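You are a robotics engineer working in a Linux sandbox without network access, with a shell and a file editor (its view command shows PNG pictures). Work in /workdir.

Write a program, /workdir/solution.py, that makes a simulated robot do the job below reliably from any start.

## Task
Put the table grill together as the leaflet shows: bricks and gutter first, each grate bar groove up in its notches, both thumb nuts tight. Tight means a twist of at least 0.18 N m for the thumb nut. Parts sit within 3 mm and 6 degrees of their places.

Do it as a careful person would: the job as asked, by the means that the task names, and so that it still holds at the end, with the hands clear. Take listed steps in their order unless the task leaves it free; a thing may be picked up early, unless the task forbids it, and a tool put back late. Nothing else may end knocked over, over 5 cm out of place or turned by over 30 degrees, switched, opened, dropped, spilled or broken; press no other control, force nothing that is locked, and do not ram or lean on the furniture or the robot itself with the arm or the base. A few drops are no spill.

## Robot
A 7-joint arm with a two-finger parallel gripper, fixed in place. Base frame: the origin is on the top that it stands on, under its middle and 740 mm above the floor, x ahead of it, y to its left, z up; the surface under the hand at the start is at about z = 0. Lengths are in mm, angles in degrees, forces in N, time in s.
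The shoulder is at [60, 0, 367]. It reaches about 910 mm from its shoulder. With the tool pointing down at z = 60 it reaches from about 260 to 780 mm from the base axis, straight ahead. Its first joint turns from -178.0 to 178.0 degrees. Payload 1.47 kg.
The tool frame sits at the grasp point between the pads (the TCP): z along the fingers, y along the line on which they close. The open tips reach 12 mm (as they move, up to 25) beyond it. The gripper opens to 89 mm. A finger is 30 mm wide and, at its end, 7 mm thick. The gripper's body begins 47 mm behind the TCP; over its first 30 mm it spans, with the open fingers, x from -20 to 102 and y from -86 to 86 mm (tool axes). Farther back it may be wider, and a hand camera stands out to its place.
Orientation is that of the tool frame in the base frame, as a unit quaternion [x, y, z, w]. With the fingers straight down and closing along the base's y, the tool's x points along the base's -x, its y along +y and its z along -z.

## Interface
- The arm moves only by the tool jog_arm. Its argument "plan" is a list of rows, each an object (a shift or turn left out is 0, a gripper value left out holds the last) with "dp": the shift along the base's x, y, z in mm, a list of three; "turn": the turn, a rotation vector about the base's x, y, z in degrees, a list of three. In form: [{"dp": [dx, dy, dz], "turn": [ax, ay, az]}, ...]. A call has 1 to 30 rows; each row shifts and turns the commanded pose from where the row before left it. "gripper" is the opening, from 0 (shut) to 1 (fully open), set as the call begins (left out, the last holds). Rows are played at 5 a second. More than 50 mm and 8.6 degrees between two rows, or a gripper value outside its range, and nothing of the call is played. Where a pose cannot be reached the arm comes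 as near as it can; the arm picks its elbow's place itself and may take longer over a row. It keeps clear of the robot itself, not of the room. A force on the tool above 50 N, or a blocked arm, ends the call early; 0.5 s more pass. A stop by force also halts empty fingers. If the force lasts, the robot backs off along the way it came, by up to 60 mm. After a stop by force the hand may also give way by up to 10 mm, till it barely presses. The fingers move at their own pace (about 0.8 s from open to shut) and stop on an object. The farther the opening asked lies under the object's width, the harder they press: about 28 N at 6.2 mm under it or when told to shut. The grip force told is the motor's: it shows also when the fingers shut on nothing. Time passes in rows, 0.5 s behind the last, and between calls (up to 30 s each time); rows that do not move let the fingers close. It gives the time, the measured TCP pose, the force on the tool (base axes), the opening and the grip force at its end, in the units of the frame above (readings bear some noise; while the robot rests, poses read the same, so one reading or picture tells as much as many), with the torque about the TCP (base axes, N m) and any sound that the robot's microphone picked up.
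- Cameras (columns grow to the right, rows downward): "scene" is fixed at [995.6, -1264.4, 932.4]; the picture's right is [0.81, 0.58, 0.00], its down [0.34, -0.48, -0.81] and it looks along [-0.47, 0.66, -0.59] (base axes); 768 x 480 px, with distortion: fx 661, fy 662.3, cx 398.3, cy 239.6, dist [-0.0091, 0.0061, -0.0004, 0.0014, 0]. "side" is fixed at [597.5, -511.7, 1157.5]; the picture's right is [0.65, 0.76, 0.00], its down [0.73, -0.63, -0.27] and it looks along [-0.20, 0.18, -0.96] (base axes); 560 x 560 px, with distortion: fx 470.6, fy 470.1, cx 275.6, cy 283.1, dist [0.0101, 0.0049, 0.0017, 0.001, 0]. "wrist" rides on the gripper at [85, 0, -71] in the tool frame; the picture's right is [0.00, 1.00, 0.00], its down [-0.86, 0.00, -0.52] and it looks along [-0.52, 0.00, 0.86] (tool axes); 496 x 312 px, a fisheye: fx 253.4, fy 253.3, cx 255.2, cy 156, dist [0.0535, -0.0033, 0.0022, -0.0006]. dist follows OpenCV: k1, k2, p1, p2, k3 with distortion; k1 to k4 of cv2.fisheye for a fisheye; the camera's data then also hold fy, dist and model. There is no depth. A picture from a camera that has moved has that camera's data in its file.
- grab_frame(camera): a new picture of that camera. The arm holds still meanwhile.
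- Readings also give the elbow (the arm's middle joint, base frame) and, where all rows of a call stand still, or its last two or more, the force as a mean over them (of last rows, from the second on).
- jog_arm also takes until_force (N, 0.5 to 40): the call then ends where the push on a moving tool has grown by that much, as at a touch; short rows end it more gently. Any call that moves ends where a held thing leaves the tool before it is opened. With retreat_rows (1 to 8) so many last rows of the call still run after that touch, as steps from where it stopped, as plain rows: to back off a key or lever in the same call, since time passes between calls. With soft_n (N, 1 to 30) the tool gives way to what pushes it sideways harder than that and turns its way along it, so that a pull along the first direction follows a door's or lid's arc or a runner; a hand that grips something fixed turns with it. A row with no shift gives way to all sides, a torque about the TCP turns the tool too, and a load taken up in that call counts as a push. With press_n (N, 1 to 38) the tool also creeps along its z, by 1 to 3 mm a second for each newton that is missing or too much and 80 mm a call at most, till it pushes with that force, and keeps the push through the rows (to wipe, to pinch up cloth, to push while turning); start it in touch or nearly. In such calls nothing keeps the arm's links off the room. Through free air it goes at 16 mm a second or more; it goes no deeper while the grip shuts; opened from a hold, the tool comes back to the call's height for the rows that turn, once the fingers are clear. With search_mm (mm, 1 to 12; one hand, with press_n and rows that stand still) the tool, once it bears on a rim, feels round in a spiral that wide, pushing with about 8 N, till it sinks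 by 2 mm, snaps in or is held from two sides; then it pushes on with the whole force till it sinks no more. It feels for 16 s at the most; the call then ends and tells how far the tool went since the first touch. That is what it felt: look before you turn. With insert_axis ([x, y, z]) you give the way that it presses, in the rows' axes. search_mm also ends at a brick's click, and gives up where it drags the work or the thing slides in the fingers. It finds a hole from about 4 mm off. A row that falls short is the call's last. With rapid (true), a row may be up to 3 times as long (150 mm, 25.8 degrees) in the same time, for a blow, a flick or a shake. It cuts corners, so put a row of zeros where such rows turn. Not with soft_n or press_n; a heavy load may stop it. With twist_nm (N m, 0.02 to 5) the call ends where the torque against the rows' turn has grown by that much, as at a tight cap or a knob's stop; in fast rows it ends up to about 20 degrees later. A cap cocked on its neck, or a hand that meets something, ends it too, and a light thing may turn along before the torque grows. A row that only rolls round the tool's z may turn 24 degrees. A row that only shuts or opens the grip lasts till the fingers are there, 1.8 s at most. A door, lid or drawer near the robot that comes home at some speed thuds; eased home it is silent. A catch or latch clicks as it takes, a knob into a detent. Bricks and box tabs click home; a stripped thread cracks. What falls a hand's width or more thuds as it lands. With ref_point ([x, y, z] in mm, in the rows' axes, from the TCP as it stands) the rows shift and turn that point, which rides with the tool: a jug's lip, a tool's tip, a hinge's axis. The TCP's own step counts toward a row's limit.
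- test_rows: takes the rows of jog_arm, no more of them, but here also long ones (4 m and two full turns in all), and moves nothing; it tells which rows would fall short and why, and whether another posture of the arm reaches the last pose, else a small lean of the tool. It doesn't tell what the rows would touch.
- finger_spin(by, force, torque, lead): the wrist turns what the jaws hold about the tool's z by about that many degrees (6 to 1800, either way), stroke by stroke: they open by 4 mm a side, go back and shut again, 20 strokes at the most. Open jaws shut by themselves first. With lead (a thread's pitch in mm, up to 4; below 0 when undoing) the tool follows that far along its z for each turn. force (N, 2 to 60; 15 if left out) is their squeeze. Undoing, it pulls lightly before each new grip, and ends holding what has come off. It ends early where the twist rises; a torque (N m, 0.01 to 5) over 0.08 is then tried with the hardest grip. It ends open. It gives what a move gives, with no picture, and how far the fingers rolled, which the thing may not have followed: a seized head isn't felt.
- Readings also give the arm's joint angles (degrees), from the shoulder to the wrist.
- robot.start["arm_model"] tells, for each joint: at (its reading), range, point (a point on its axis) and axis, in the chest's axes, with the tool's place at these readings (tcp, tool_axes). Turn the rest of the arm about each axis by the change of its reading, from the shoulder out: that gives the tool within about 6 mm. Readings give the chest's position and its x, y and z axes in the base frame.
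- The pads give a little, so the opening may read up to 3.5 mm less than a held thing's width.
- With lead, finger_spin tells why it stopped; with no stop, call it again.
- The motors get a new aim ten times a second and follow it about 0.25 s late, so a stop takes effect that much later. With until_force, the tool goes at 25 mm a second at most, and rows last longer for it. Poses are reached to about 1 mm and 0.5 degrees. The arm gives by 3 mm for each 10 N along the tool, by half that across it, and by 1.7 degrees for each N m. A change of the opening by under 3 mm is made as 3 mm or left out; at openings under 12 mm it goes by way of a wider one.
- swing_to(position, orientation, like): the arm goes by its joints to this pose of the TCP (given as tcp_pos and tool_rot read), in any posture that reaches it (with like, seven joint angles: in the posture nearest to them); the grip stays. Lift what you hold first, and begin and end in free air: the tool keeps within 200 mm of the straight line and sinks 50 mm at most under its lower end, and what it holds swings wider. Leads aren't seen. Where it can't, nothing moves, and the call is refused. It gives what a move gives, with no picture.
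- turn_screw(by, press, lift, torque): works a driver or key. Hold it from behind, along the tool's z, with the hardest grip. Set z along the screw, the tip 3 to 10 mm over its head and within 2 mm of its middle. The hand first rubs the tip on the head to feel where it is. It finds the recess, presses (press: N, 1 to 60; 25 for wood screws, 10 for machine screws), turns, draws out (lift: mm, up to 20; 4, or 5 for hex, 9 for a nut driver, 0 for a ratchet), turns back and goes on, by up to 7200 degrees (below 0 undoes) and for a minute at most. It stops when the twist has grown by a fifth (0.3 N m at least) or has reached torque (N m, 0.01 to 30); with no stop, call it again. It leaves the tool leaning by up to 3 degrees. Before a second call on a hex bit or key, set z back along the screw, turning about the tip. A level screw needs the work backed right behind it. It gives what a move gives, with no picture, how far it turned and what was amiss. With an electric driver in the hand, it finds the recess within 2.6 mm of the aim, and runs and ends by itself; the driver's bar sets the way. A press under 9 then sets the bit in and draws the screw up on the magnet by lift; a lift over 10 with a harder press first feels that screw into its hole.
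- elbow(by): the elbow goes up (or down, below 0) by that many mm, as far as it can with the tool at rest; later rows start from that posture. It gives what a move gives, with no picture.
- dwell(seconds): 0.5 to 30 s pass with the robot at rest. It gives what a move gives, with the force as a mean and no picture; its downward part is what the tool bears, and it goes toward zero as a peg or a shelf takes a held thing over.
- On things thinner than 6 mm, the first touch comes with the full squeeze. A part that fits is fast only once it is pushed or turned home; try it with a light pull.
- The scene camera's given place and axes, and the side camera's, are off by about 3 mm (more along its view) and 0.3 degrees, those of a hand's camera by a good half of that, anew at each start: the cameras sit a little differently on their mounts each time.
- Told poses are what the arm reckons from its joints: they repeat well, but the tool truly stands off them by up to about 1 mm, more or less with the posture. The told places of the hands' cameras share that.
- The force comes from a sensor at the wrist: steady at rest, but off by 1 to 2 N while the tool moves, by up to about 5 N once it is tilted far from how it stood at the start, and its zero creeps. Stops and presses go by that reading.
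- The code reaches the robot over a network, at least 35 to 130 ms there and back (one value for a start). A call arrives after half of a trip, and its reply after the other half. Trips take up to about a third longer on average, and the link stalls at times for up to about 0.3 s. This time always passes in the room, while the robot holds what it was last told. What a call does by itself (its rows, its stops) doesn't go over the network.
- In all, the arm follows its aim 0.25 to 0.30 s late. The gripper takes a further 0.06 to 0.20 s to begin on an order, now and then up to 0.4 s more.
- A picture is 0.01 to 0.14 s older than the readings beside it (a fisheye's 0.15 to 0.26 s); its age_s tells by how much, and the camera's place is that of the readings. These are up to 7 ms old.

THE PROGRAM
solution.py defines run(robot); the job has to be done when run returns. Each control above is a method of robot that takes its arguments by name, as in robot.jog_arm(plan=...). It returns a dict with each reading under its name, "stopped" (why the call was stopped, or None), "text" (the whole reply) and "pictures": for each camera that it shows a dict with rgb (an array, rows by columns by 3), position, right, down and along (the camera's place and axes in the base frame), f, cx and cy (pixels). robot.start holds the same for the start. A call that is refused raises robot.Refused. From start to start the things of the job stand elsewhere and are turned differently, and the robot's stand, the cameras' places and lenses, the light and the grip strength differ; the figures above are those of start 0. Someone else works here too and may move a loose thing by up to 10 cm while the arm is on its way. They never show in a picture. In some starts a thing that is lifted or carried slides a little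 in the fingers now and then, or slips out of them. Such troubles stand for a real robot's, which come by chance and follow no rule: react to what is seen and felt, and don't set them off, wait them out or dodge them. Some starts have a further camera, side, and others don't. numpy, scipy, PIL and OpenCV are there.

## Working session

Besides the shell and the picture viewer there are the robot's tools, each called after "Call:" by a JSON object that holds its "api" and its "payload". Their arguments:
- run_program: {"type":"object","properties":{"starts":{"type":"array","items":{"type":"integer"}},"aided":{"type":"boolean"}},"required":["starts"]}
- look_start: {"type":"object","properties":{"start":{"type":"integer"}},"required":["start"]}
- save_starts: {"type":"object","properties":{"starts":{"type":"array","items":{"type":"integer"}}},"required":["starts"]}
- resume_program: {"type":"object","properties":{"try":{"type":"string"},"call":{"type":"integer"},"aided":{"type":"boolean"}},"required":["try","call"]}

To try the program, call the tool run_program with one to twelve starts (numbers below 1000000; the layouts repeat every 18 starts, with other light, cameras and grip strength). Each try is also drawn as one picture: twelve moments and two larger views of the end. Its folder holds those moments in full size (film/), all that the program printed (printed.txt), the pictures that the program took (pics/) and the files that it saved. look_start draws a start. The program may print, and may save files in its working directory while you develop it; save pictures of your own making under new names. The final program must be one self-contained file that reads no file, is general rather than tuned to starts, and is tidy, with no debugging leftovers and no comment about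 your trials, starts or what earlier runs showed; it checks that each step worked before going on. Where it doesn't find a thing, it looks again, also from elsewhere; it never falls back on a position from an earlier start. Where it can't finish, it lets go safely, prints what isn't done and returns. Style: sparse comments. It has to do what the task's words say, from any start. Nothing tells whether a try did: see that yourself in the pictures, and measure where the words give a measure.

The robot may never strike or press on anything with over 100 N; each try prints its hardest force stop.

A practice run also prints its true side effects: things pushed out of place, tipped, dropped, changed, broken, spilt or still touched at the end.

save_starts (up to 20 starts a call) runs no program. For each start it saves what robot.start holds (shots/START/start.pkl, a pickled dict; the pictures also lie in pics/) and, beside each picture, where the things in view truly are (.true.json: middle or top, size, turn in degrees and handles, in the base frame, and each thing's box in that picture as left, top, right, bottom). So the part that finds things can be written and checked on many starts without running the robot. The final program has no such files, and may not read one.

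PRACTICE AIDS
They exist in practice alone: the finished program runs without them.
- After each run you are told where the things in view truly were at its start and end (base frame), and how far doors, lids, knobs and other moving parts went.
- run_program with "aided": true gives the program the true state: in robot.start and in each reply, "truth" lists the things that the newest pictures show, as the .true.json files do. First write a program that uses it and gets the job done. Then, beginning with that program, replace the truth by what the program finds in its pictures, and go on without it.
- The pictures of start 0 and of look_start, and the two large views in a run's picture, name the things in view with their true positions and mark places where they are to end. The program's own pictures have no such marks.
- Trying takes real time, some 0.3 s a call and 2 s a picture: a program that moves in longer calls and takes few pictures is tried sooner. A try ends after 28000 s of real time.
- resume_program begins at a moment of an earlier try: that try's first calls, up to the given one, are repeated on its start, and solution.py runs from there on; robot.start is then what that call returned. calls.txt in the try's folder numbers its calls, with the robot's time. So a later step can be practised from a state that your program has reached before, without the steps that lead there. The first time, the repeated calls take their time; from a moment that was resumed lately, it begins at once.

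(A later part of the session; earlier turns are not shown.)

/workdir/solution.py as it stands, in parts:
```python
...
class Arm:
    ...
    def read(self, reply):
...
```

```bash
cd /workdir; cat > unused.py <<'E'
import ast,re,collections
s=open('solution.py').read();t=ast.parse(s)
names=collections.Counter(re.findall(r'[A-Za-z_]\w*',s))
for n in ast.walk(t):
    if isinstance(n,(ast.FunctionDef,ast.ClassDef)) and names[n.name]<2: print('def',n.name)
    if isinstance(n,ast.Name) and isinstance(n.ctx,ast.Store) and names[n.id]<2: print('name',n.id)
    if isinstance(n,ast.Attribute) and isinstance(n.ctx,ast.Store) and names[n.attr]<2: print('attr',n.attr)
    if isinstance(n,(ast.Import,ast.ImportFrom)):
        for a in n.names:
            if names[(a.asname or a.name).split('.')[0]]<2: print('imp',a.name)
    if isinstance(n,ast.FunctionDef):
        used={x.id for x in ast.walk(n) if isinstance(x,ast.Name) and isinstance(x.ctx,ast.Load)}
        for x in ast.walk(n):
            if isinstance(x,ast.Name) and isinstance(x.ctx,ast.Store) and x.id not in used and x.id!='_': print('local',n.name,x.id)
        for a in n.args.args:
            if a.arg not in used and a.arg not in('self','cls'): print('arg',n.name,a.arg)
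E
python unused.py; grep -n "#" solution.py | cut -c1-150; head -22 solution.py; grep -n "open(\|pickle\|truth\|print(" solution.py; cat src/d_wfallen.py
```

```text
arg yellowish red
arg golden red
arg dark red
arg dark green
arg silvery green
def run
34:# Poses are 4 x 4 matrices, in mm and degrees.
262:    far, near = (circle(x, 85, 3.3, 20) for x in (-108.4, 105.4))  # where the round ends show, seen from +x
342:    levels: tuple  # heights of the edges to search for
344:    merit: float  # what the search's score and the share of matching edges have to reach together
345:    rest: float  # height at which it waits
346:    seats: list  # poses in the firebox's frame
347:    entry: float  # it can catch from this far above its seat
348:    slack: float  # and is past all catches at this height
350:    tugs: list = ()  # grips for drawing it out from under something
352:    play: tuple = ()  # how far it may sit off in the fingers, along and about the tool's axes
353:    hollows: range = ()  # places along its length where its top is hollow
354:    marks: np.ndarray = None  # edges that tell which side is up
355:    blanks: np.ndarray = None  # lines beside those that show no edge
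356:    rescues: list = ()  # grips by which it goes from a fall straight to its seat
358:    teeth: float = 0  # how much of its height is not solid
367:        stride, count = (0.54, 30) if self.size[0] > 200 else (0.36, 50)  # each try tips a long part in the fingers
469:# The fireplace's face and its crank, from the firebox's place along the base's axes.
549:        swivel = 48 * ramp(x, 350, 430) * ramp(y, -130, -50)  # keeps the forearm away from the fireplace
553:        low[6], high[6] = low[6] + swivel / 3, high[6] - swivel / 3  # near its end the robot would swing the elbow out
762:        shape = shape.showing(shape.edges[shape.edges[:, 2] > 8])  # the sides mirror the table
1124:        rims = self.kind.shape.showing(edges[(edges[:, :3] - (0, 0, 10)) @ pose[2, :3] > -4.5])  # below, it is dark
1147:HEADROOM = 305  # how far to the left of the firebox the raised wrist is clear of the fireplace
1150:# Camera places (x and y from the firebox, yaw, pitch), what tends to lie there, and how much doubt that allows.
1160:# Places in the firebox's frame where a fallen part can be laid down: before it, and for a rail across its rim.
1163:SAG = 4.5  # how far a part may slide down in the fingers
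1164:PITCH = 1  # of the studs' thread
1165:TWIST = 0.26  # N m, with a margin over the 0.18 that count as tight
1411:            return None  # on a slanting approach the elbow's end of the forearm swings out farther
1689:        if abs(pose[2, 0]) > 0.9 > abs(part.pose[2, 0]) and arm.width < arm.holding - 1:  # it sits askew in the fingers
1756:            place = start - (0, 0, min(PITCH * turned / 360, 6))  # the hand drifts while it spins
"""Assembles the table grill, guided by the wrist camera and the wrist's force sensor."""
import contextlib
import copy
import functools
import itertools
from dataclasses import dataclass
from typing import Callable

import cv2
import numpy as np
from scipy.spatial.transform import Rotation

inv = np.linalg.inv
norm = np.linalg.norm
CORNERS = np.array(list(itertools.product((-1, 1), repeat=3)))


class Trouble(Exception):
    """A step cannot be done."""


class Lost(Trouble):
1930:        print(f"Stopped: {trouble}.")
1933:    print("Not in place: " + ", ".join(undone) if undone else "The grill is put together.")


EDGES = np.array([pair for pair in itertools.combinations(range(8), 2) if pair[0] ^ pair[1] in (1, 2, 4)])


class Overview:
    """A view's features cast on a level plane, without the edges that the known things explain."""

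    HEIGHT, CELLS = 40, np.array([190, 190])

    def __init__(self, view, centre, half, colour, things):
        self.eye, self.centre, self.half = view.camera[:3, 3], centre, half
        self.layers = plan_view(view, centre, self.HEIGHT, self.CELLS, colour)
        self.layers[..., 2] -= cv2.GaussianBlur(self.layers[..., 2], None, self.half[1:].max() * 2 / CELL)
        known = np.zeros_like(self.layers)
        for shape, pose in things:
            if shape.edges is not None:
                points = apply(pose, shape.edges[:, :3])
                seen = view.shows(points, things)
                starts, ends = (self.cast(points + k * shape.edges[:, 3:] @ pose[:3, :3].T)[seen] for k in (-1.5, 1.5))
                for start, end in zip(starts, ends):
                    twice = complex(np.exp(2j * np.arctan2(*(end - start)[::-1])))
                    cv2.line(known, start.round().astype(int), end.round().astype(int), (twice.real, twice.imag, 0), 3)
        self.layers -= known * np.maximum((known * self.layers).sum(2, keepdims=True), 0)

    def cast(self, points):
        rays = points - self.eye
        spots = self.eye[:2] + rays[..., :2] * (self.HEIGHT - self.eye[2]) / np.minimum(rays[..., 2:], -20)
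        return ((spots - self.centre) / CELL + self.CELLS).astype(np.float32)

    def along(self, starts, ends, count):
        """The mean features along lines."""
        shares = ((np.arange(count) + 0.5) / count).astype(np.float32)
        return sum(cv2.remap(self.layers, starts + share * (ends - starts), None, cv2.INTER_LINEAR)
                   for share in shares) / count

    def support(self, poses):
        """How well the view shows the part's bounding box with its middle at each of these poses."""
        turns, middles = poses[:, :3, :3], poses[:, None, :3, 3]
        corners = self.cast(CORNERS * self.half @ turns.transpose(0, 2, 1) + middles)
        eye, faces = (self.eye - middles) @ turns, CORNERS[EDGES].sum(1) / 2
        seen = (eye * faces > self.half).any(2)
        score = 0
        for edges, count, weight in ((faces[:, 0] == 0, 8, 0.6), (faces[:, 0] != 0, 2, 0.4)):
            starts, ends = corners[:, EDGES[edges, 0]], corners[:, EDGES[edges, 1]]
            cos, sin, _ = self.along(starts, ends, count).transpose(2, 0, 1)
            x, y = (ends - starts).transpose(2, 0, 1)
            length = np.hypot(x, y) * seen[:, edges] + 1e-3
            match = (cos * (x * x - y * y) + 2 * sin * x * y) / (x * x + y * y + 1)
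            score += weight * (match * length).sum(1) / length.sum(1)
        inner = (corners + corners.reshape(-1, 2, 4, 2).mean(2).repeat(4, 1)) / 2
        return score + 0.7 * self.along(inner[:, :4], inner[:, 4:], 5)[..., 2].mean(1)


class Relief:
    """The heights of the known things around a spot, spread a little sideways."""

    CELLS = 200

    def __init__(self, centre, things):
        self.centre, heights = centre, np.zeros((2 * self.CELLS, 2 * self.CELLS), np.float32)
        boxes = [apply(pose, list(itertools.product(*box))) for shape, pose in things for box in shape.solid]
        for corners in sorted(boxes, key=lambda corners: corners[:, 2].max()):
            cv2.fillConvexPoly(heights, hull(self.cast(corners)), corners[:, 2].max())
        self.heights = cv2.dilate(heights, np.ones((7, 7)))

    def cast(self, points):
        return ((points[..., :2] - self.centre) / CELL + self.CELLS).astype(np.float32)

    def hover(self, poses, half):
        """For boxes with their middles at these poses, how far the less supported half is from resting on something."""
        count = int(half[0] / 12) + 1
        spine = np.array(list(itertools.product(np.linspace(-1, 1, 2 * count + 1), (-1, 1), (-1, 1)))) * half
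        points = spine.astype(np.float32) @ poses[:, :3, :3].transpose(0, 2, 1) + poses[:, None, :3, 3]
        gaps = points[..., 2] - cv2.remap(self.heights, self.cast(points), None, cv2.INTER_NEAREST)
        upended = np.abs(poses[:, 2, 0]) * half[0] > half[0] - half[1:].min()
        return np.where(upended, gaps.min(1), np.maximum(gaps[:, :-4 * count].min(1), gaps[:, 4 * count:].min(1)))


def contrast(views, shape, pose, things, least):
    """How clearly the views show the shape's edges, from 0 to 1; None if less than a share of them is in sight."""
    traces = Traces.joined(view.traces(shape, pose, things, 1.2) for view in views)
    if traces and len(traces.points) > least * len(shape.edges):
        offset, weight = traces.nearest(1.2)
        return np.mean(np.sqrt(weight) * np.exp(-offset ** 2))
    return None


def hollowness(views, kind, pose, things):
    """Above 0 if the views show the part's top darker in its hollows than at both rims; below 0 if it is flat."""
    _, width, height = kind.size
    y, x = np.meshgrid(np.linspace(-1, 1, 21) * (width / 2 + 1), kind.hollows)
    points, dips = apply(pose, np.dstack([x, y, np.full_like(x, height)])), []
    for view in views:
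        _, aside, above = apply(inv(pose), view.camera[:3, 3])
        if above > abs(aside):
            grey = view.sample(view.image, view.project(points)).sum(2)[view.shows(points[:, 10], things)] + 30
            dips.extend(np.minimum(grey[:, :6].max(1), grey[:, -6:].max(1)) / grey[:, 5:-5].min(1) - 1)
    return np.clip(10 * np.percentile(dips, 40) - 0.9, -0.5, 0.5) if dips else 0


class Sighting:
    """Finds a fallen part, in any attitude, in views from several sides of where it is guessed to be."""

    def __init__(self, views, kind, guess, things):
        self.views, self.kind, self.things = views, kind, things
        self.half = (kind.size - (0, 0, kind.teeth)) / 2
        self.middle = frame(z=self.half[2])
        self.guess, self.spot = guess @ self.middle, kind.middle(guess)[:2]
        self.overviews = [Overview(view, self.spot, self.half, kind.colour, things) for view in views]
        self.relief = Relief(self.spot, things)
        self.random = np.random.default_rng(0)

    def scatter(self, count):
        """Random poses for the part's middle."""
        chance = np.array([np.exp(-size[2] / 25) for _, size in self.kind.lies])
        lies = np.array([lie[:3, :3].T for lie, _ in self.kind.lies])
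        leaning, random = self.random.random(count) < 0.6, self.random
        angles = np.c_[random.uniform(-180, 180, count), random.normal(0, 18, (count, 2)) * leaning[:, None]]
        stances = random.choice(lies, count, p=chance / chance.sum())
        turns = Rotation.from_euler("ZYX", angles, degrees=True).as_matrix() @ stances
        heights = np.abs(turns[:, 2]) @ self.half + 100 * random.random(count) ** 2
        return rigid(np.c_[self.spot + random.normal(0, 55, (count, 2)), heights], turns)

    def beneath(self, count):
        """Random poses for the part's middle if it has come straight down."""
        changes = self.random.normal(size=(count, 6)) * (5, 5, 0, 0, 2, 3)
        changes[:, 3] = self.random.uniform(-180, 180, count) * (self.random.random(count) < 0.5)
        poses = self.guess @ from_vector(changes * (1, 1, 1, 0, 1, 1)) @ from_vector(changes * (0, 0, 0, 1, 0, 0))
        poses[:, 2, 3] -= self.relief.hover(poses, self.half) + self.random.uniform(-3, 20, count)
        return poses

    def oddity(self, poses):
        """The penalty for poses of the middle in which the part would sink into the table or hang in the air."""
        sunk = np.abs(poses[:, 2, :3]) @ self.half - poses[:, 2, 3]
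        return np.maximum(sunk - 1.5, 0) / 20 + 0.3 * ramp(self.relief.hover(poses, self.half), 5, 17)

    def support(self, poses):
        return np.mean([overview.support(poses) for overview in self.overviews], 0) - self.oddity(poses)

    def leaders(self, poses, scores, count):
        """The best poses that differ from one another, and their scores."""
        order = np.argsort(-scores)
        axes = poses[order, :3, 0] * np.sign(poses[order, :1, 0])
        cells = np.c_[poses[order, :3, 3] / 12, axes * self.half[0] / 12].round()
        chosen = order[np.sort(np.unique(cells, axis=0, return_index=True)[1])[:count]]
        return poses[chosen], scores[chosen]

    def discover(self):
        """Scores and poses, clear of the known things, where the views show the part; best first."""
        half = self.half
        spread = np.r_[half[0] / 8 + 2, 4, 4, np.degrees(4 / half[1:].max()), np.full(2, np.degrees(6 / half[0]))]
        batches = (draw(20000) for draw in [self.beneath] + 9 * [self.scatter])
        poses, scores = map(np.concatenate, zip(*(self.leaders(batch, self.support(batch), 100) for batch in batches)))
        for count in (1000, 500, 300, 200, 150, 100, 60, 40, 30, 20, 20, 20):
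            poses, _ = self.leaders(poses, scores, count)
            tries = 12000 // len(poses)
            steps = self.random.normal(size=(len(poses), tries, 6)) * spread * np.linspace(0, 1.2, tries)[:, None]
            tried = poses[:, None] @ from_vector(steps.reshape(-1, 6)).reshape(-1, tries, 4, 4)
            scores = self.support(tried.reshape(-1, 4, 4)).reshape(-1, tries)
            poses, scores = tried[np.arange(len(tried)), scores.argmax(1)], scores.max(1)
        found = []
        for pose, score in zip(*self.leaders(poses, scores, 10)):
            new = all(norm((pose - other)[:3, 3]) > 15 or abs(pose[:3, 0] @ other[:3, 0]) < 0.95 for _, other in found)
            if new and self.overlap(pose @ inv(self.middle)) < 5:
                found.append((score, pose))
        return [(score, pose @ inv(self.middle)) for score, pose in found]

    def overlap(self, pose):
        return -min(gap(self.kind.shape, pose, *thing, 0) for thing in self.things)

    def contrast(self, pose, edges):
        return contrast(self.views, self.kind.shape.showing(edges), pose, self.things, 0.33)

    def snap(self, pose):
        """Fits the part by its upper edges, as its sides may mirror the table. Returns the pose and its clarity."""
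        shape, lever = self.kind.shape, np.maximum(self.half[[1, 0, 0]], 15)
        edges = shape.edges[(shape.edges[:, :3] - self.middle[:3, 3])[:, 1:] @ pose[2, 1:3] > -3.5]
        spread = np.r_[4, 3, 3, np.degrees(3 / lever)]
        pose, _ = refine(self.views, shape.showing(edges), pose, spread, self.things, self.middle)
        on_teeth = self.kind.teeth / 60 * ramp(tilt(pose), 100, 120)
        double = any(other is shape and abs(at[:3, 0] @ pose[:3, 0]) > 0.99
                     and (np.abs(apply(inv(at), self.kind.middle(pose))[:2]) < (self.half[0], 20)).all()
                     for other, at in self.things)
        doubt = self.oddity((pose @ self.middle)[None])[0] + on_teeth + 0.2 * double
        return pose, (self.contrast(pose, edges) or 0) - doubt

    def merit(self, pose, clarity):
        """The clarity of a fit, with what speaks for or against its side being up."""
        kind = self.kind
        marks, blanks = (None if edges is None else self.contrast(pose, edges) for edges in (kind.marks, kind.blanks))
        clarity += 0.15 if marks is None else marks - (0.4 if blanks is None else blanks)
        return clarity + (hollowness(self.views, kind, pose, self.things) if kind.hollows else 0)

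    def settle(self, guess):
        """The pose that fits best from this guess, rolled as the part's marks tell, and its clarity."""
        kind = self.kind
        best, _ = max((self.snap(kind.rolled(guess, angle)) for angle in range(0, 360, 30)), key=lambda fit: fit[1])
        rolls = sorted((kind.rolled(best, angle) for angle in range(0, 360, 90)), key=tilt)
        if kind.teeth:
            rolls = [kind.rolled(best, angle) @ frame(x) for angle in (0, 180) for x in range(-42, 43, 6)]
        return max(map(self.snap, rolls[:2] if kind.reversible else rolls), key=lambda fit: self.merit(*fit))

    def result(self):
        """The part's pose; None if the views don't show it."""
        fits = [(score, *self.settle(pose)) for score, pose in self.discover()[:3]]
        fits = [fit for fit in fits if self.overlap(fit[1]) < 6]
        score, pose, clarity = max(fits, key=lambda fit: fit[0] + 2 * fit[2], default=(0, None, 0))
        return pose if clarity > 0.6 and score + clarity > max(self.kind.merit - 0.55, 1.05) else None


class NutSighting:
    """Finds a fallen nut by its brass outline and its dark hole."""

    COS, SIN = np.hsplit(circle(0, 0, 1, 16)[:, :2], 2)

    def __init__(self, views, kind, guess, things):
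        self.views, self.kind, self.things, self.guess, self.spot = views, kind, things, guess, guess[:2, 3]
        self.layers = [np.dstack([self.brass(view), view.image[..., 1]]) for view in views]
        self.relief = Relief(self.spot, things)
        self.random = np.random.default_rng(0)

    def brass(self, view):
        """Where the picture shows brass, other than a nut that is known."""
        tint = brassy(*cv2.split(view.image + 1)) * view.clear
        for shape, pose in self.things:
            if shape is self.kind.shape:
                cv2.fillConvexPoly(tint, hull(view.project(apply(pose, shape.corners))), 0)
        return tint

    def spots(self):
        """The places where the views agree best on a round patch of brass."""
        steps, tints = np.arange(-270, 271, 3), []
        places = np.stack(np.meshgrid(*(self.spot[:, None] + steps), range(7, 125, 3)), -1).reshape(len(steps), -1, 3)
        for view, layers in zip(self.views, self.layers):
            patches = cv2.GaussianBlur(layers[..., 0], None, 5) - cv2.GaussianBlur(layers[..., 0], None, 16)
            tints.append(view.sample(patches, view.project(places)))
        hover = places[..., 2] - cv2.remap(self.relief.heights, self.relief.cast(places), None, cv2.INTER_NEAREST)
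        scores = np.mean(tints, 0) + np.sort(tints, 0)[-2] - ramp(hover, 15, 25)
        for _ in range(8):
            yield (place := places.reshape(-1, 3)[scores.argmax()])
            scores[norm((places - place) * (1, 1, 0.5), axis=2) < 13] = -1

    def likeness(self, middles, axes):
        scores, middles, axes = [], middles[:, None], axes[:, None]
        for view, layers in zip(self.views, self.layers):
            rays = unit(view.camera[:3, 3] - middles)
            side, facing = unit(np.cross(rays, axes)), (rays * axes).sum(2, keepdims=True)
            outward, flat = (self.COS * side + self.SIN * np.cross(normal, side) for normal in (rays, axes))
            along = (outward * axes).sum(2, keepdims=True)
            rim = middles + 13 * unit(outward - along * axes) + 6 * np.sign(along) * axes
            hole = middles + np.where(facing > 0, 6, -10) * axes
            inside, outside, centre, face = (view.sample(layers, view.project(points)).mean(1) for points in (
                rim - 1.5 * outward, rim + 2.5 * outward, hole + 1.5 * flat, hole + 5.5 * flat))
            darkness = np.clip(2 * (face - centre)[:, 1] / (face[:, 1] + 30), -0.3, 1) * face[:, 0]
            scores.append((inside - outside)[:, 0] + 0.6 * darkness)
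        return np.mean(scores, 0)

    def settle(self, place):
        """The score and the pose of the disc's middle that fit best about a place, with either face as its top."""
        middles, axes = place[None], np.array([[0, 0, 1]])
        for spread in (4, 3, 2, 1.5, 1, 0.6, 0.3):
            middles, axes = (np.repeat(each, 1500 // len(each), 0) for each in (middles, axes))
            middles = middles + self.random.normal(0, spread, middles.shape)
            axes = unit(axes + self.random.normal(0, spread ** 2 / 25 + 0.04, axes.shape))
            scores = self.likeness(middles, axes)
            best = np.argsort(-scores)[:30]
            middles, axes = middles[best], axes[best]
        x, y, z = axes[0]
        return scores.max(), frame(*middles[0], *np.degrees([np.arctan2(y, x), np.arccos(z)]))

    def snap(self, middle, spread=(3, 3, 3, 8, 8, 0)):
        """Fits the nut by its rims. Returns its pose, with x the way it leans, and how well that fits."""
        pose, centre = middle @ frame(z=-10), frame(z=10)
        edges = np.vstack([self.kind.shape.edges, self.kind.marks])
        rims = self.kind.shape.showing(edges[(edges[:, :3] - (0, 0, 10)) @ pose[2, :3] > -4.5])  # below, it is dark
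        for _ in range(2):
            pose, _ = refine(self.views, rims, pose, spread, self.things, centre)
        pose = pose @ frame(yaw=np.degrees(np.arctan2(-pose[2, 1], -pose[2, 0])))
        return pose, contrast(self.views, rims, pose, self.things, 0.15) or 0

    def result(self):
        """The nut's pose; None if the views don't show it. One that has been laid down keeps its side."""
        fits = [(score, middle) for score, middle in map(self.settle, self.spots())
                if all(distance(apply(inv(at), middle[None, :3, 3]), shape.solid)[0] > 2 for shape, at in self.things)]
        score, middle = max(fits, key=lambda fit: fit[0], default=(0, None))
        if score < 0.55:
            return None
        uprightness = 0.3 * self.guess[2, 2] * (self.guess[2, 3] < 30) - 0.06
        fits = (self.snap(guess @ frame(pitch=flip)) for guess in (middle, frame(*middle[:3, 3])) for flip in (0, 180))
        pose, clarity = max(fits, key=lambda fit: fit[1] + uprightness * fit[0][2, 2])
        if score < 0.9 and clarity < 0.68 and middle[2, 3] < 26:
            on_rim = (frame(*middle[:2, 3], 13, yaw, 90) @ frame(z=z) for yaw in range(0, 360, 20) for z in (-3, 0, 3))
            pose, clarity = max((self.snap(guess, (0.2, 3, 3, 10, 0.2, 0)) for guess in on_rim), key=lambda fit: fit[1])
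        return pose if score + clarity > 1.15 else None
```

Call:
{"api": "run_program", "payload": {"starts": [126,127,128,129,130,131,132,133,134,135]}}

```text
start 126: the program ran to its end; ended at 1224 s after 548 calls; force stops 0; side effects: none; picture: runs/057_start126/film.png
truly, at the start (base frame, mm): grill firebox middle [273.0, -298.0, 58.0], turned 85.0 degrees; firebrick middle [457.0, -461.0, 11.0], turned -177.0 degrees; firebrick middle [488.0, -374.0, 11.0], turned 174.0 degrees; firebrick middle [483.0, -288.0, 11.0], turned -179.0 degrees; fat gutter middle [235.0, 107.0, 11.0], turned -177.0 degrees; notched rail middle [314.0, -58.0, 20.0], turned 176.0 degrees; notched rail middle [317.0, -13.0, 20.0], turned 176.0 degrees; wind shield middle [320.0, 32.0, 50.0], turned 176.0 degrees; grate bar middle [483.0, -606.0, 18.0], turned -175.0 degrees; grate bar middle [447.0, -610.0, 18.0], turned -175.0 degrees; grate bar middle [412.0, -613.0, 18.0], turned -175.0 degrees; grate bar middle [376.0, -616.0, 18.0], turned -175.0 degrees; grate bar middle [340.0, -620.0, 18.0], turned -175.0 degrees; grate bar middle [304.0, -623.0, 18.0], turned -175.0 degrees; grate bar middle [268.0, -626.0, 18.0], turned -175.0 degrees; grate bar middle [232.0, -630.0, 18.0], turned -175.0 degrees
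truly, at the end (base frame, mm): grill firebox middle [273.0, -298.0, 58.0], turned 84.0 degrees; firebrick middle [252.0, -297.0, 40.0], turned -95.0 degrees; firebrick middle [245.0, -374.0, 40.0], turned -96.0 degrees; firebrick middle [260.0, -219.0, 40.0], turned 84.0 degrees; fat gutter middle [368.0, -308.0, 57.0], turned 84.0 degrees; notched rail middle [317.0, -303.0, 79.0], turned 84.0 degrees; notched rail middle [228.0, -295.0, 79.0], turned 85.0 degrees; wind shield middle [167.0, -289.0, 109.0], turned 84.0 degrees; grate bar middle [262.0, -403.0, 90.0], turned 84.0 degrees; grate bar middle [265.0, -374.0, 90.0], turned 84.0 degrees; grate bar middle [268.0, -344.0, 90.0], turned 85.0 degrees; grate bar middle [271.0, -314.0, 90.0], turned 84.0 degrees; grate bar middle [274.0, -284.0, 90.0], turned -95.0 degrees; grate bar middle [277.0, -255.0, 90.0], turned -95.0 degrees; grate bar middle [280.0, -224.0, 90.0], turned -96.0 degrees; grate bar middle [283.0, -195.0, 90.0], turned -96.0 degrees
The grill is put together.

start 127: the program ran to its end; ended at 1297 s after 597 calls; force stops 0; side effects: none; picture: runs/057_start127/film.png
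truly, at the start (base frame, mm): grill firebox middle [288.0, -323.0, 58.0], turned 92.0 degrees; firebrick middle [485.0, -478.0, 11.0], turned -180.0 degrees; firebrick middle [466.0, -401.0, 11.0], turned -178.0 degrees; firebrick middle [488.0, -284.0, 11.0], turned -178.0 degrees; fat gutter middle [292.0, 111.0, 11.0], turned 177.0 degrees; notched rail middle [269.0, -69.0, 20.0], turned 168.0 degrees; notched rail middle [278.0, -25.0, 20.0], turned 168.0 degrees; wind shield middle [288.0, 20.0, 50.0], turned 168.0 degrees; grate bar middle [421.0, -635.0, 18.0], turned -177.0 degrees; grate bar middle [385.0, -637.0, 18.0], turned -177.0 degrees; grate bar middle [350.0, -639.0, 18.0], turned -177.0 degrees; grate bar middle [314.0, -641.0, 18.0], turned -177.0 degrees; grate bar middle [278.0, -643.0, 18.0], turned -177.0 degrees; grate bar middle [242.0, -645.0, 18.0], turned -177.0 degrees; grate bar middle [206.0, -646.0, 18.0], turned -177.0 degrees; grate bar middle [170.0, -648.0, 18.0], turned -177.0 degrees
truly, at the end (base frame, mm): grill firebox middle [288.0, -323.0, 58.0], turned 92.0 degrees; firebrick middle [267.0, -324.0, 40.0], turned -88.0 degrees; firebrick middle [270.0, -403.0, 40.0], turned -88.0 degrees; firebrick middle [264.0, -245.0, 40.0], turned 92.0 degrees; fat gutter middle [384.0, -321.0, 57.0], turned -88.0 degrees; notched rail middle [242.0, -325.0, 79.0], turned 92.0 degrees; notched rail middle [332.0, -322.0, 79.0], turned 92.0 degrees; wind shield middle [180.0, -326.0, 109.0], turned 92.0 degrees; grate bar middle [291.0, -428.0, 90.0], turned 92.0 degrees; grate bar middle [290.0, -398.0, 90.0], turned 92.0 degrees; grate bar middle [288.0, -369.0, 90.0], turned 92.0 degrees; grate bar middle [288.0, -338.0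, 90.0], turned 92.0 degrees; grate bar middle [286.0, -308.0, 90.0], turned -88.0 degrees; grate bar middle [285.0, -279.0, 90.0], turned -88.0 degrees; grate bar middle [284.0, -249.0, 90.0], turned -88.0 degrees; grate bar middle [283.0, -219.0, 90.0], turned -88.0 degrees
The grill is put together.

start 128: the program ran to its end; ended at 1457 s after 722 calls; force stops 0; side effects: none; picture: runs/057_start128/film.png
truly, at the start (base frame, mm): grill firebox middle [255.0, -311.0, 58.0], turned 85.0 degrees; firebrick middle [479.0, -464.0, 11.0], turned -171.0 degrees; firebrick middle [471.0, -371.0, 11.0], turned 169.0 degrees; firebrick middle [463.0, -285.0, 11.0], turned 168.0 degrees; fat gutter middle [268.0, 108.0, 11.0], turned -174.0 degrees; notched rail middle [302.0, -72.0, 20.0], turned -174.0 degrees; notched rail middle [297.0, -28.0, 20.0], turned -174.0 degrees; wind shield middle [292.0, 18.0, 50.0], turned -174.0 degrees; grate bar middle [476.0, -647.0, 18.0], turned 176.0 degrees; grate bar middle [440.0, -644.0, 18.0], turned 176.0 degrees; grate bar middle [404.0, -642.0, 18.0], turned 176.0 degrees; grate bar middle [368.0, -639.0, 18.0], turned 176.0 degrees; grate bar middle [332.0, -637.0, 18.0], turned 176.0 degrees; grate bar middle [297.0, -634.0, 18.0], turned 176.0 degrees; grate bar middle [261.0, -632.0, 18.0], turned 176.0 degrees; grate bar middle [225.0, -629.0, 18.0], turned 176.0 degrees
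truly, at the end (base frame, mm): grill firebox middle [255.0, -311.0, 58.0], turned 84.0 degrees; firebrick middle [235.0, -310.0, 40.0], turned -96.0 degrees; firebrick middle [228.0, -387.0, 40.0], turned -96.0 degrees; firebrick middle [242.0, -231.0, 40.0], turned 85.0 degrees; fat gutter middle [351.0, -320.0, 57.0], turned -96.0 degrees; notched rail middle [300.0, -316.0, 79.0], turned 84.0 degrees; notched rail middle [210.0, -307.0, 79.0], turned 84.0 degrees; wind shield middle [148.0, -300.0, 109.0], turned 84.0 degrees; grate bar middle [245.0, -416.0, 90.0], turned 84.0 degrees; grate bar middle [248.0, -386.0, 90.0], turned 84.0 degrees; grate bar middle [251.0, -357.0, 90.0], turned 84.0 degrees; grate bar middle [253.0, -327.0, 90.0], turned 84.0 degrees; grate bar middle [256.0, -297.0, 90.0], turned 84.0 degrees; grate bar middle [259.0, -267.0, 90.0], turned -96.0 degrees; grate bar middle [262.0, -236.0, 90.0], turned -96.0 degrees; grate bar middle [266.0, -207.0, 90.0], turned -95.0 degrees
The grill is put together.

start 129: the program ran to its end; ended at 1326 s after 612 calls; force stops 0; side effects: none; picture: runs/057_start129/film.png
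truly, at the start (base frame, mm): grill firebox middle [243.0, -357.0, 58.0], turned 86.0 degrees; firebrick middle [451.0, -509.0, 11.0], turned -177.0 degrees; firebrick middle [482.0, -419.0, 11.0], turned 179.0 degrees; firebrick middle [435.0, -347.0, 11.0], turned 180.0 degrees; fat gutter middle [255.0, 56.0, 11.0], turned -178.0 degrees; notched rail middle [287.0, -111.0, 20.0], turned 179.0 degrees; notched rail middle [288.0, -66.0, 20.0], turned 179.0 degrees; wind shield middle [289.0, -20.0, 50.0], turned 179.0 degrees; grate bar middle [422.0, -676.0, 18.0], turned -178.0 degrees; grate bar middle [386.0, -677.0, 18.0], turned -178.0 degrees; grate bar middle [350.0, -678.0, 18.0], turned -178.0 degrees; grate bar middle [314.0, -680.0, 18.0], turned -178.0 degrees; grate bar middle [278.0, -681.0, 18.0], turned -178.0 degrees; grate bar middle [242.0, -682.0, 18.0], turned -178.0 degrees; grate bar middle [206.0, -683.0, 18.0], turned -178.0 degrees; grate bar middle [170.0, -685.0, 18.0], turned -178.0 degrees
truly, at the end (base frame, mm): grill firebox middle [243.0, -357.0, 58.0], turned 86.0 degrees; firebrick middle [222.0, -356.0, 40.0], turned 86.0 degrees; firebrick middle [218.0, -434.0, 40.0], turned -94.0 degrees; firebrick middle [228.0, -278.0, 40.0], turned 86.0 degrees; fat gutter middle [338.0, -363.0, 57.0], turned 86.0 degrees; notched rail middle [288.0, -361.0, 79.0], turned 86.0 degrees; notched rail middle [198.0, -354.0, 79.0], turned 86.0 degrees; wind shield middle [137.0, -350.0, 109.0], turned 86.0 degrees; grate bar middle [235.0, -462.0, 90.0], turned 86.0 degrees; grate bar middle [237.0, -432.0, 90.0], turned 86.0 degrees; grate bar middle [239.0, -402.0, 90.0], turned 86.0 degrees; grate bar middle [241.0, -372.0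, 90.0], turned 86.0 degrees; grate bar middle [244.0, -342.0, 90.0], turned 86.0 degrees; grate bar middle [246.0, -312.0, 90.0], turned -94.0 degrees; grate bar middle [247.0, -282.0, 90.0], turned -94.0 degrees; grate bar middle [249.0, -252.0, 90.0], turned -94.0 degrees
The grill is put together.

start 130: the program ran to its end; ended at 1194 s after 535 calls; force stops 0; side effects: none; picture: runs/057_start130/film.png
truly, at the start (base frame, mm): grill firebox middle [314.0, -294.0, 58.0], turned 95.0 degrees; firebrick middle [532.0, -466.0, 11.0], turned 178.0 degrees; firebrick middle [505.0, -376.0, 11.0], turned 168.0 degrees; firebrick middle [499.0, -281.0, 11.0], turned 175.0 degrees; fat gutter middle [338.0, 99.0, 11.0], turned -179.0 degrees; notched rail middle [362.0, -65.0, 20.0], turned -176.0 degrees; notched rail middle [359.0, -21.0, 20.0], turned -176.0 degrees; wind shield middle [356.0, 25.0, 50.0], turned -176.0 degrees; grate bar middle [520.0, -638.0, 18.0], turned 169.0 degrees; grate bar middle [485.0, -632.0, 18.0], turned 169.0 degrees; grate bar middle [449.0, -625.0, 18.0], turned 169.0 degrees; grate bar middle [414.0, -618.0, 18.0], turned 169.0 degrees; grate bar middle [379.0, -612.0, 18.0], turned 169.0 degrees; grate bar middle [343.0, -605.0, 18.0], turned 169.0 degrees; grate bar middle [308.0, -598.0, 18.0], turned 169.0 degrees; grate bar middle [272.0, -592.0, 18.0], turned 169.0 degrees
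truly, at the end (base frame, mm): grill firebox middle [314.0, -294.0, 58.0], turned 95.0 degrees; firebrick middle [294.0, -297.0, 40.0], turned 95.0 degrees; firebrick middle [300.0, -374.0, 40.0], turned -85.0 degrees; firebrick middle [288.0, -217.0, 40.0], turned 95.0 degrees; fat gutter middle [410.0, -286.0, 57.0], turned -85.0 degrees; notched rail middle [359.0, -291.0, 79.0], turned 95.0 degrees; notched rail middle [269.0, -298.0, 79.0], turned 95.0 degrees; wind shield middle [208.0, -302.0, 109.0], turned 95.0 degrees; grate bar middle [322.0, -399.0, 90.0], turned 95.0 degrees; grate bar middle [320.0, -369.0, 90.0], turned 95.0 degrees; grate bar middle [317.0, -339.0, 90.0], turned 95.0 degrees; grate bar middle [314.0, -309.0, 90.0], turned 95.0 degrees; grate bar middle [313.0, -279.0, 90.0], turned 95.0 degrees; grate bar middle [310.0, -250.0, 90.0], turned 95.0 degrees; grate bar middle [308.0, -220.0, 90.0], turned -85.0 degrees; grate bar middle [306.0, -190.0, 90.0], turned -85.0 degrees
The grill is put together.

start 131: the program ran to its end; ended at 1253 s after 577 calls; force stops 0; side effects: none; picture: runs/057_start131/film.png
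truly, at the start (base frame, mm): grill firebox middle [310.0, -313.0, 58.0], turned 85.0 degrees; firebrick middle [537.0, -467.0, 11.0], turned 169.0 degrees; firebrick middle [492.0, -375.0, 11.0], turned -177.0 degrees; firebrick middle [536.0, -303.0, 11.0], turned 178.0 degrees; fat gutter middle [302.0, 105.0, 11.0], turned -173.0 degrees; notched rail middle [311.0, -62.0, 20.0], turned -174.0 degrees; notched rail middle [306.0, -17.0, 20.0], turned -174.0 degrees; wind shield middle [301.0, 28.0, 50.0], turned -174.0 degrees; grate bar middle [474.0, -645.0, 18.0], turned 176.0 degrees; grate bar middle [438.0, -643.0, 18.0], turned 176.0 degrees; grate bar middle [402.0, -640.0, 18.0], turned 176.0 degrees; grate bar middle [366.0, -638.0, 18.0], turned 176.0 degrees; grate bar middle [330.0, -636.0, 18.0], turned 176.0 degrees; grate bar middle [294.0, -633.0, 18.0], turned 176.0 degrees; grate bar middle [258.0, -631.0, 18.0], turned 176.0 degrees; grate bar middle [222.0, -629.0, 18.0], turned 176.0 degrees
truly, at the end (base frame, mm): grill firebox middle [310.0, -313.0, 58.0], turned 85.0 degrees; firebrick middle [289.0, -312.0, 40.0], turned 84.0 degrees; firebrick middle [283.0, -389.0, 40.0], turned -95.0 degrees; firebrick middle [297.0, -233.0, 40.0], turned 85.0 degrees; fat gutter middle [404.0, -322.0, 57.0], turned 85.0 degrees; notched rail middle [354.0, -317.0, 79.0], turned 85.0 degrees; notched rail middle [265.0, -310.0, 79.0], turned 85.0 degrees; wind shield middle [201.0, -305.0, 109.0], turned 85.0 degrees; grate bar middle [299.0, -417.0, 90.0], turned 85.0 degrees; grate bar middle [303.0, -388.0, 90.0], turned 85.0 degrees; grate bar middle [305.0, -358.0, 90.0], turned 85.0 degrees; grate bar middle [308.0, -328.0, 90.0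], turned 85.0 degrees; grate bar middle [311.0, -298.0, 90.0], turned 85.0 degrees; grate bar middle [314.0, -269.0, 90.0], turned -95.0 degrees; grate bar middle [316.0, -239.0, 90.0], turned -95.0 degrees; grate bar middle [318.0, -209.0, 90.0], turned -95.0 degrees
The grill is put together.

start 132: the program ran to its end; ended at 1216 s after 531 calls; force stops 0; side effects: none; picture: runs/057_start132/film.png
truly, at the start (base frame, mm): grill firebox middle [262.0, -315.0, 58.0], turned 88.0 degrees; firebrick middle [463.0, -481.0, 11.0], turned -175.0 degrees; firebrick middle [472.0, -376.0, 11.0], turned 164.0 degrees; firebrick middle [438.0, -289.0, 11.0], turned 179.0 degrees; fat gutter middle [266.0, 88.0, 11.0], turned -174.0 degrees; notched rail middle [294.0, -68.0, 20.0], turned 180.0 degrees; notched rail middle [295.0, -23.0, 20.0], turned 180.0 degrees; wind shield middle [295.0, 23.0, 50.0], turned 180.0 degrees; grate bar middle [453.0, -628.0, 18.0], turned -179.0 degrees; grate bar middle [417.0, -628.0, 18.0], turned -179.0 degrees; grate bar middle [381.0, -629.0, 18.0], turned -179.0 degrees; grate bar middle [345.0, -629.0, 18.0], turned -179.0 degrees; grate bar middle [309.0, -630.0, 18.0], turned -179.0 degrees; grate bar middle [273.0, -630.0, 18.0], turned -179.0 degrees; grate bar middle [238.0, -631.0, 18.0], turned -179.0 degrees; grate bar middle [202.0, -631.0, 18.0], turned -179.0 degrees
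truly, at the end (base frame, mm): grill firebox middle [262.0, -315.0, 58.0], turned 88.0 degrees; firebrick middle [242.0, -315.0, 40.0], turned -92.0 degrees; firebrick middle [239.0, -394.0, 40.0], turned -92.0 degrees; firebrick middle [244.0, -236.0, 40.0], turned 88.0 degrees; fat gutter middle [358.0, -317.0, 57.0], turned 89.0 degrees; notched rail middle [307.0, -317.0, 79.0], turned 88.0 degrees; notched rail middle [217.0, -314.0, 79.0], turned 88.0 degrees; wind shield middle [156.0, -311.0, 109.0], turned 88.0 degrees; grate bar middle [259.0, -420.0, 90.0], turned 89.0 degrees; grate bar middle [259.0, -391.0, 90.0], turned 89.0 degrees; grate bar middle [260.0, -360.0, 90.0], turned 88.0 degrees; grate bar middle [261.0, -330.0, 90.0], turned 88.0 degrees; grate bar middle [262.0, -300.0, 90.0], turned 89.0 degrees; grate bar middle [263.0, -270.0, 90.0], turned -92.0 degrees; grate bar middle [263.0, -240.0, 90.0], turned -91.0 degrees; grate bar middle [264.0, -210.0, 90.0], turned -92.0 degrees
The grill is put together.

start 133: the program ran to its end; ended at 1784 s after 872 calls; force stops 0; side effects: none; picture: runs/057_start133/film.png
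truly, at the start (base frame, mm): grill firebox middle [289.0, -312.0, 58.0], turned 91.0 degrees; firebrick middle [473.0, -454.0, 11.0], turned -178.0 degrees; firebrick middle [475.0, -375.0, 11.0], turned -179.0 degrees; firebrick middle [490.0, -294.0, 11.0], turned 169.0 degrees; fat gutter middle [346.0, 82.0, 11.0], turned -180.0 degrees; notched rail middle [302.0, -90.0, 20.0], turned -176.0 degrees; notched rail middle [299.0, -45.0, 20.0], turned -176.0 degrees; wind shield middle [296.0, 0.0, 50.0], turned -176.0 degrees; grate bar middle [483.0, -640.0, 18.0], turned 179.0 degrees; grate bar middle [447.0, -639.0, 18.0], turned 179.0 degrees; grate bar middle [411.0, -639.0, 18.0], turned 179.0 degrees; grate bar middle [375.0, -639.0, 18.0], turned 179.0 degrees; grate bar middle [339.0, -638.0, 18.0], turned 179.0 degrees; grate bar middle [303.0, -638.0, 18.0], turned 179.0 degrees; grate bar middle [267.0, -638.0, 18.0], turned 179.0 degrees; grate bar middle [231.0, -637.0, 18.0], turned 179.0 degrees
truly, at the end (base frame, mm): grill firebox middle [286.0, -354.0, 58.0], turned 89.0 degrees; firebrick middle [266.0, -354.0, 40.0], turned -91.0 degrees; firebrick middle [264.0, -432.0, 40.0], turned -91.0 degrees; firebrick middle [267.0, -274.0, 40.0], turned 89.0 degrees; fat gutter middle [381.0, -356.0, 57.0], turned -91.0 degrees; notched rail middle [331.0, -355.0, 79.0], turned 89.0 degrees; notched rail middle [241.0, -353.0, 79.0], turned 89.0 degrees; wind shield middle [180.0, -352.0, 109.0], turned 89.0 degrees; grate bar middle [284.0, -460.0, 90.0], turned 89.0 degrees; grate bar middle [284.0, -430.0, 90.0], turned 89.0 degrees; grate bar middle [285.0, -400.0, 90.0], turned 89.0 degrees; grate bar middle [286.0, -370.0, 90.0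], turned 89.0 degrees; grate bar middle [287.0, -340.0, 90.0], turned 88.0 degrees; grate bar middle [286.0, -309.0, 90.0], turned -92.0 degrees; grate bar middle [287.0, -280.0, 90.0], turned -91.0 degrees; grate bar middle [289.0, -250.0, 90.0], turned -92.0 degrees
The grill is put together.

start 134: the program ran to its end; ended at 1188 s after 535 calls; force stops 0; side effects: none; picture: runs/057_start134/film.png
truly, at the start (base frame, mm): grill firebox middle [257.0, -318.0, 58.0], turned 87.0 degrees; firebrick middle [444.0, -474.0, 11.0], turned 164.0 degrees; firebrick middle [439.0, -379.0, 11.0], turned 172.0 degrees; firebrick middle [436.0, -287.0, 11.0], turned -174.0 degrees; fat gutter middle [336.0, 101.0, 11.0], turned 180.0 degrees; notched rail middle [311.0, -68.0, 20.0], turned -178.0 degrees; notched rail middle [310.0, -23.0, 20.0], turned -178.0 degrees; wind shield middle [309.0, 23.0, 50.0], turned -178.0 degrees; grate bar middle [444.0, -635.0, 18.0], turned 177.0 degrees; grate bar middle [408.0, -633.0, 18.0], turned 177.0 degrees; grate bar middle [372.0, -631.0, 18.0], turned 177.0 degrees; grate bar middle [336.0, -629.0, 18.0], turned 177.0 degrees; grate bar middle [300.0, -627.0, 18.0], turned 177.0 degrees; grate bar middle [264.0, -626.0, 18.0], turned 177.0 degrees; grate bar middle [228.0, -624.0, 18.0], turned 177.0 degrees; grate bar middle [192.0, -622.0, 18.0], turned 177.0 degrees
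truly, at the end (base frame, mm): grill firebox middle [257.0, -318.0, 58.0], turned 87.0 degrees; firebrick middle [236.0, -317.0, 40.0], turned 87.0 degrees; firebrick middle [232.0, -395.0, 40.0], turned -93.0 degrees; firebrick middle [240.0, -239.0, 40.0], turned 87.0 degrees; fat gutter middle [352.0, -322.0, 57.0], turned 87.0 degrees; notched rail middle [302.0, -320.0, 79.0], turned 87.0 degrees; notched rail middle [211.0, -315.0, 79.0], turned 87.0 degrees; wind shield middle [150.0, -313.0, 109.0], turned 87.0 degrees; grate bar middle [250.0, -423.0, 90.0], turned 87.0 degrees; grate bar middle [251.0, -393.0, 90.0], turned 87.0 degrees; grate bar middle [253.0, -362.0, 90.0], turned 87.0 degrees; grate bar middle [255.0, -332.0, 90.0], turned 87.0 degrees; grate bar middle [257.0, -303.0, 90.0], turned 87.0 degrees; grate bar middle [259.0, -272.0, 90.0], turned -93.0 degrees; grate bar middle [260.0, -243.0, 90.0], turned -93.0 degrees; grate bar middle [262.0, -213.0, 90.0], turned -93.0 degrees
The grill is put together.

start 135: the program ran to its end; ended at 2082 s after 930 calls; force stops 0; side effects: none; picture: runs/057_start135/film.png
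truly, at the start (base frame, mm): grill firebox middle [267.0, -287.0, 58.0], turned 89.0 degrees; firebrick middle [469.0, -464.0, 11.0], turned -176.0 degrees; firebrick middle [440.0, -389.0, 11.0], turned 178.0 degrees; firebrick middle [477.0, -295.0, 11.0], turned 164.0 degrees; fat gutter middle [297.0, 107.0, 11.0], turned 178.0 degrees; notched rail middle [310.0, -57.0, 20.0], turned -177.0 degrees; notched rail middle [308.0, -12.0, 20.0], turned -177.0 degrees; wind shield middle [306.0, 33.0, 50.0], turned -177.0 degrees; grate bar middle [434.0, -624.0, 18.0], turned 176.0 degrees; grate bar middle [399.0, -622.0, 18.0], turned 176.0 degrees; grate bar middle [363.0, -620.0, 18.0], turned 176.0 degrees; grate bar middle [327.0, -617.0, 18.0], turned 176.0 degrees; grate bar middle [291.0, -615.0, 18.0], turned 176.0 degrees; grate bar middle [255.0, -613.0, 18.0], turned 176.0 degrees; grate bar middle [219.0, -611.0, 18.0], turned 176.0 degrees; grate bar middle [183.0, -608.0, 18.0], turned 176.0 degrees
truly, at the end (base frame, mm): grill firebox middle [267.0, -287.0, 58.0], turned 89.0 degrees; firebrick middle [247.0, -288.0, 40.0], turned 89.0 degrees; firebrick middle [246.0, -365.0, 40.0], turned -91.0 degrees; firebrick middle [247.0, -208.0, 40.0], turned 90.0 degrees; fat gutter middle [363.0, -288.0, 57.0], turned 89.0 degrees; notched rail middle [311.0, -287.0, 79.0], turned 89.0 degrees; notched rail middle [221.0, -286.0, 79.0], turned 89.0 degrees; wind shield middle [160.0, -287.0, 109.0], turned 89.0 degrees; grate bar middle [265.0, -392.0, 90.0], turned 90.0 degrees; grate bar middle [266.0, -362.0, 90.0], turned 90.0 degrees; grate bar middle [266.0, -332.0, 90.0], turned 90.0 degrees; grate bar middle [266.0, -302.0, 90.0],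 turned 90.0 degrees; grate bar middle [266.0, -272.0, 90.0], turned 90.0 degrees; grate bar middle [268.0, -242.0, 90.0], turned -91.0 degrees; grate bar middle [267.0, -212.0, 90.0], turned 90.0 degrees; grate bar middle [267.0, -182.0, 90.0], turned -90.0 degrees
The grill is put together.
```

```bash
cd /workdir; ls runs/057_start133 | head; ls runs/057_start133/pics | head -5; ls runs/057_start133/film; head -5 runs/057_start133/calls.txt | cut -c1-250; for s in 126 127 128 129 130 131 132 133 134 135; do echo $s left: $(grep -c "left the tool" runs/057_start$s/calls.txt) torque: $(grep -c "rose to the torque" runs/057_start$s/calls.txt) spins: $(grep -c finger_spin runs/057_start$s/calls.txt); done; cmp solution.py runs/057_start133/solution.py && echo same
```

```text
calls.txt
film
film.png
pics
printed.txt
solution.py
000_scene.json
000_scene.png
000_side.json
000_side.png
000_wrist.json
00_0s.png
01_59s.png
02_114s.png
03_195s.png
04_276s.png
05_424s.png
06_582s.png
07_853s.png
08_1000s.png
09_1234s.png
10_1453s.png
11_1784s.png
1 3.7 s swing_to
2 4.8 s jog_arm
3 4.8 s grab_frame
4 10.1 s swing_to
5 11.1 s jog_arm
126 left: 0 torque: 0 spins: 10
127 left: 0 torque: 0 spins: 10
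128 left: 0 torque: 0 spins: 10
129 left: 0 torque: 0 spins: 11
130 left: 0 torque: 0 spins: 10
131 left: 0 torque: 0 spins: 11
132 left: 0 torque: 0 spins: 10
133 left: 0 torque: 0 spins: 10
134 left: 0 torque: 0 spins: 10
135 left: 0 torque: 0 spins: 10
same
```

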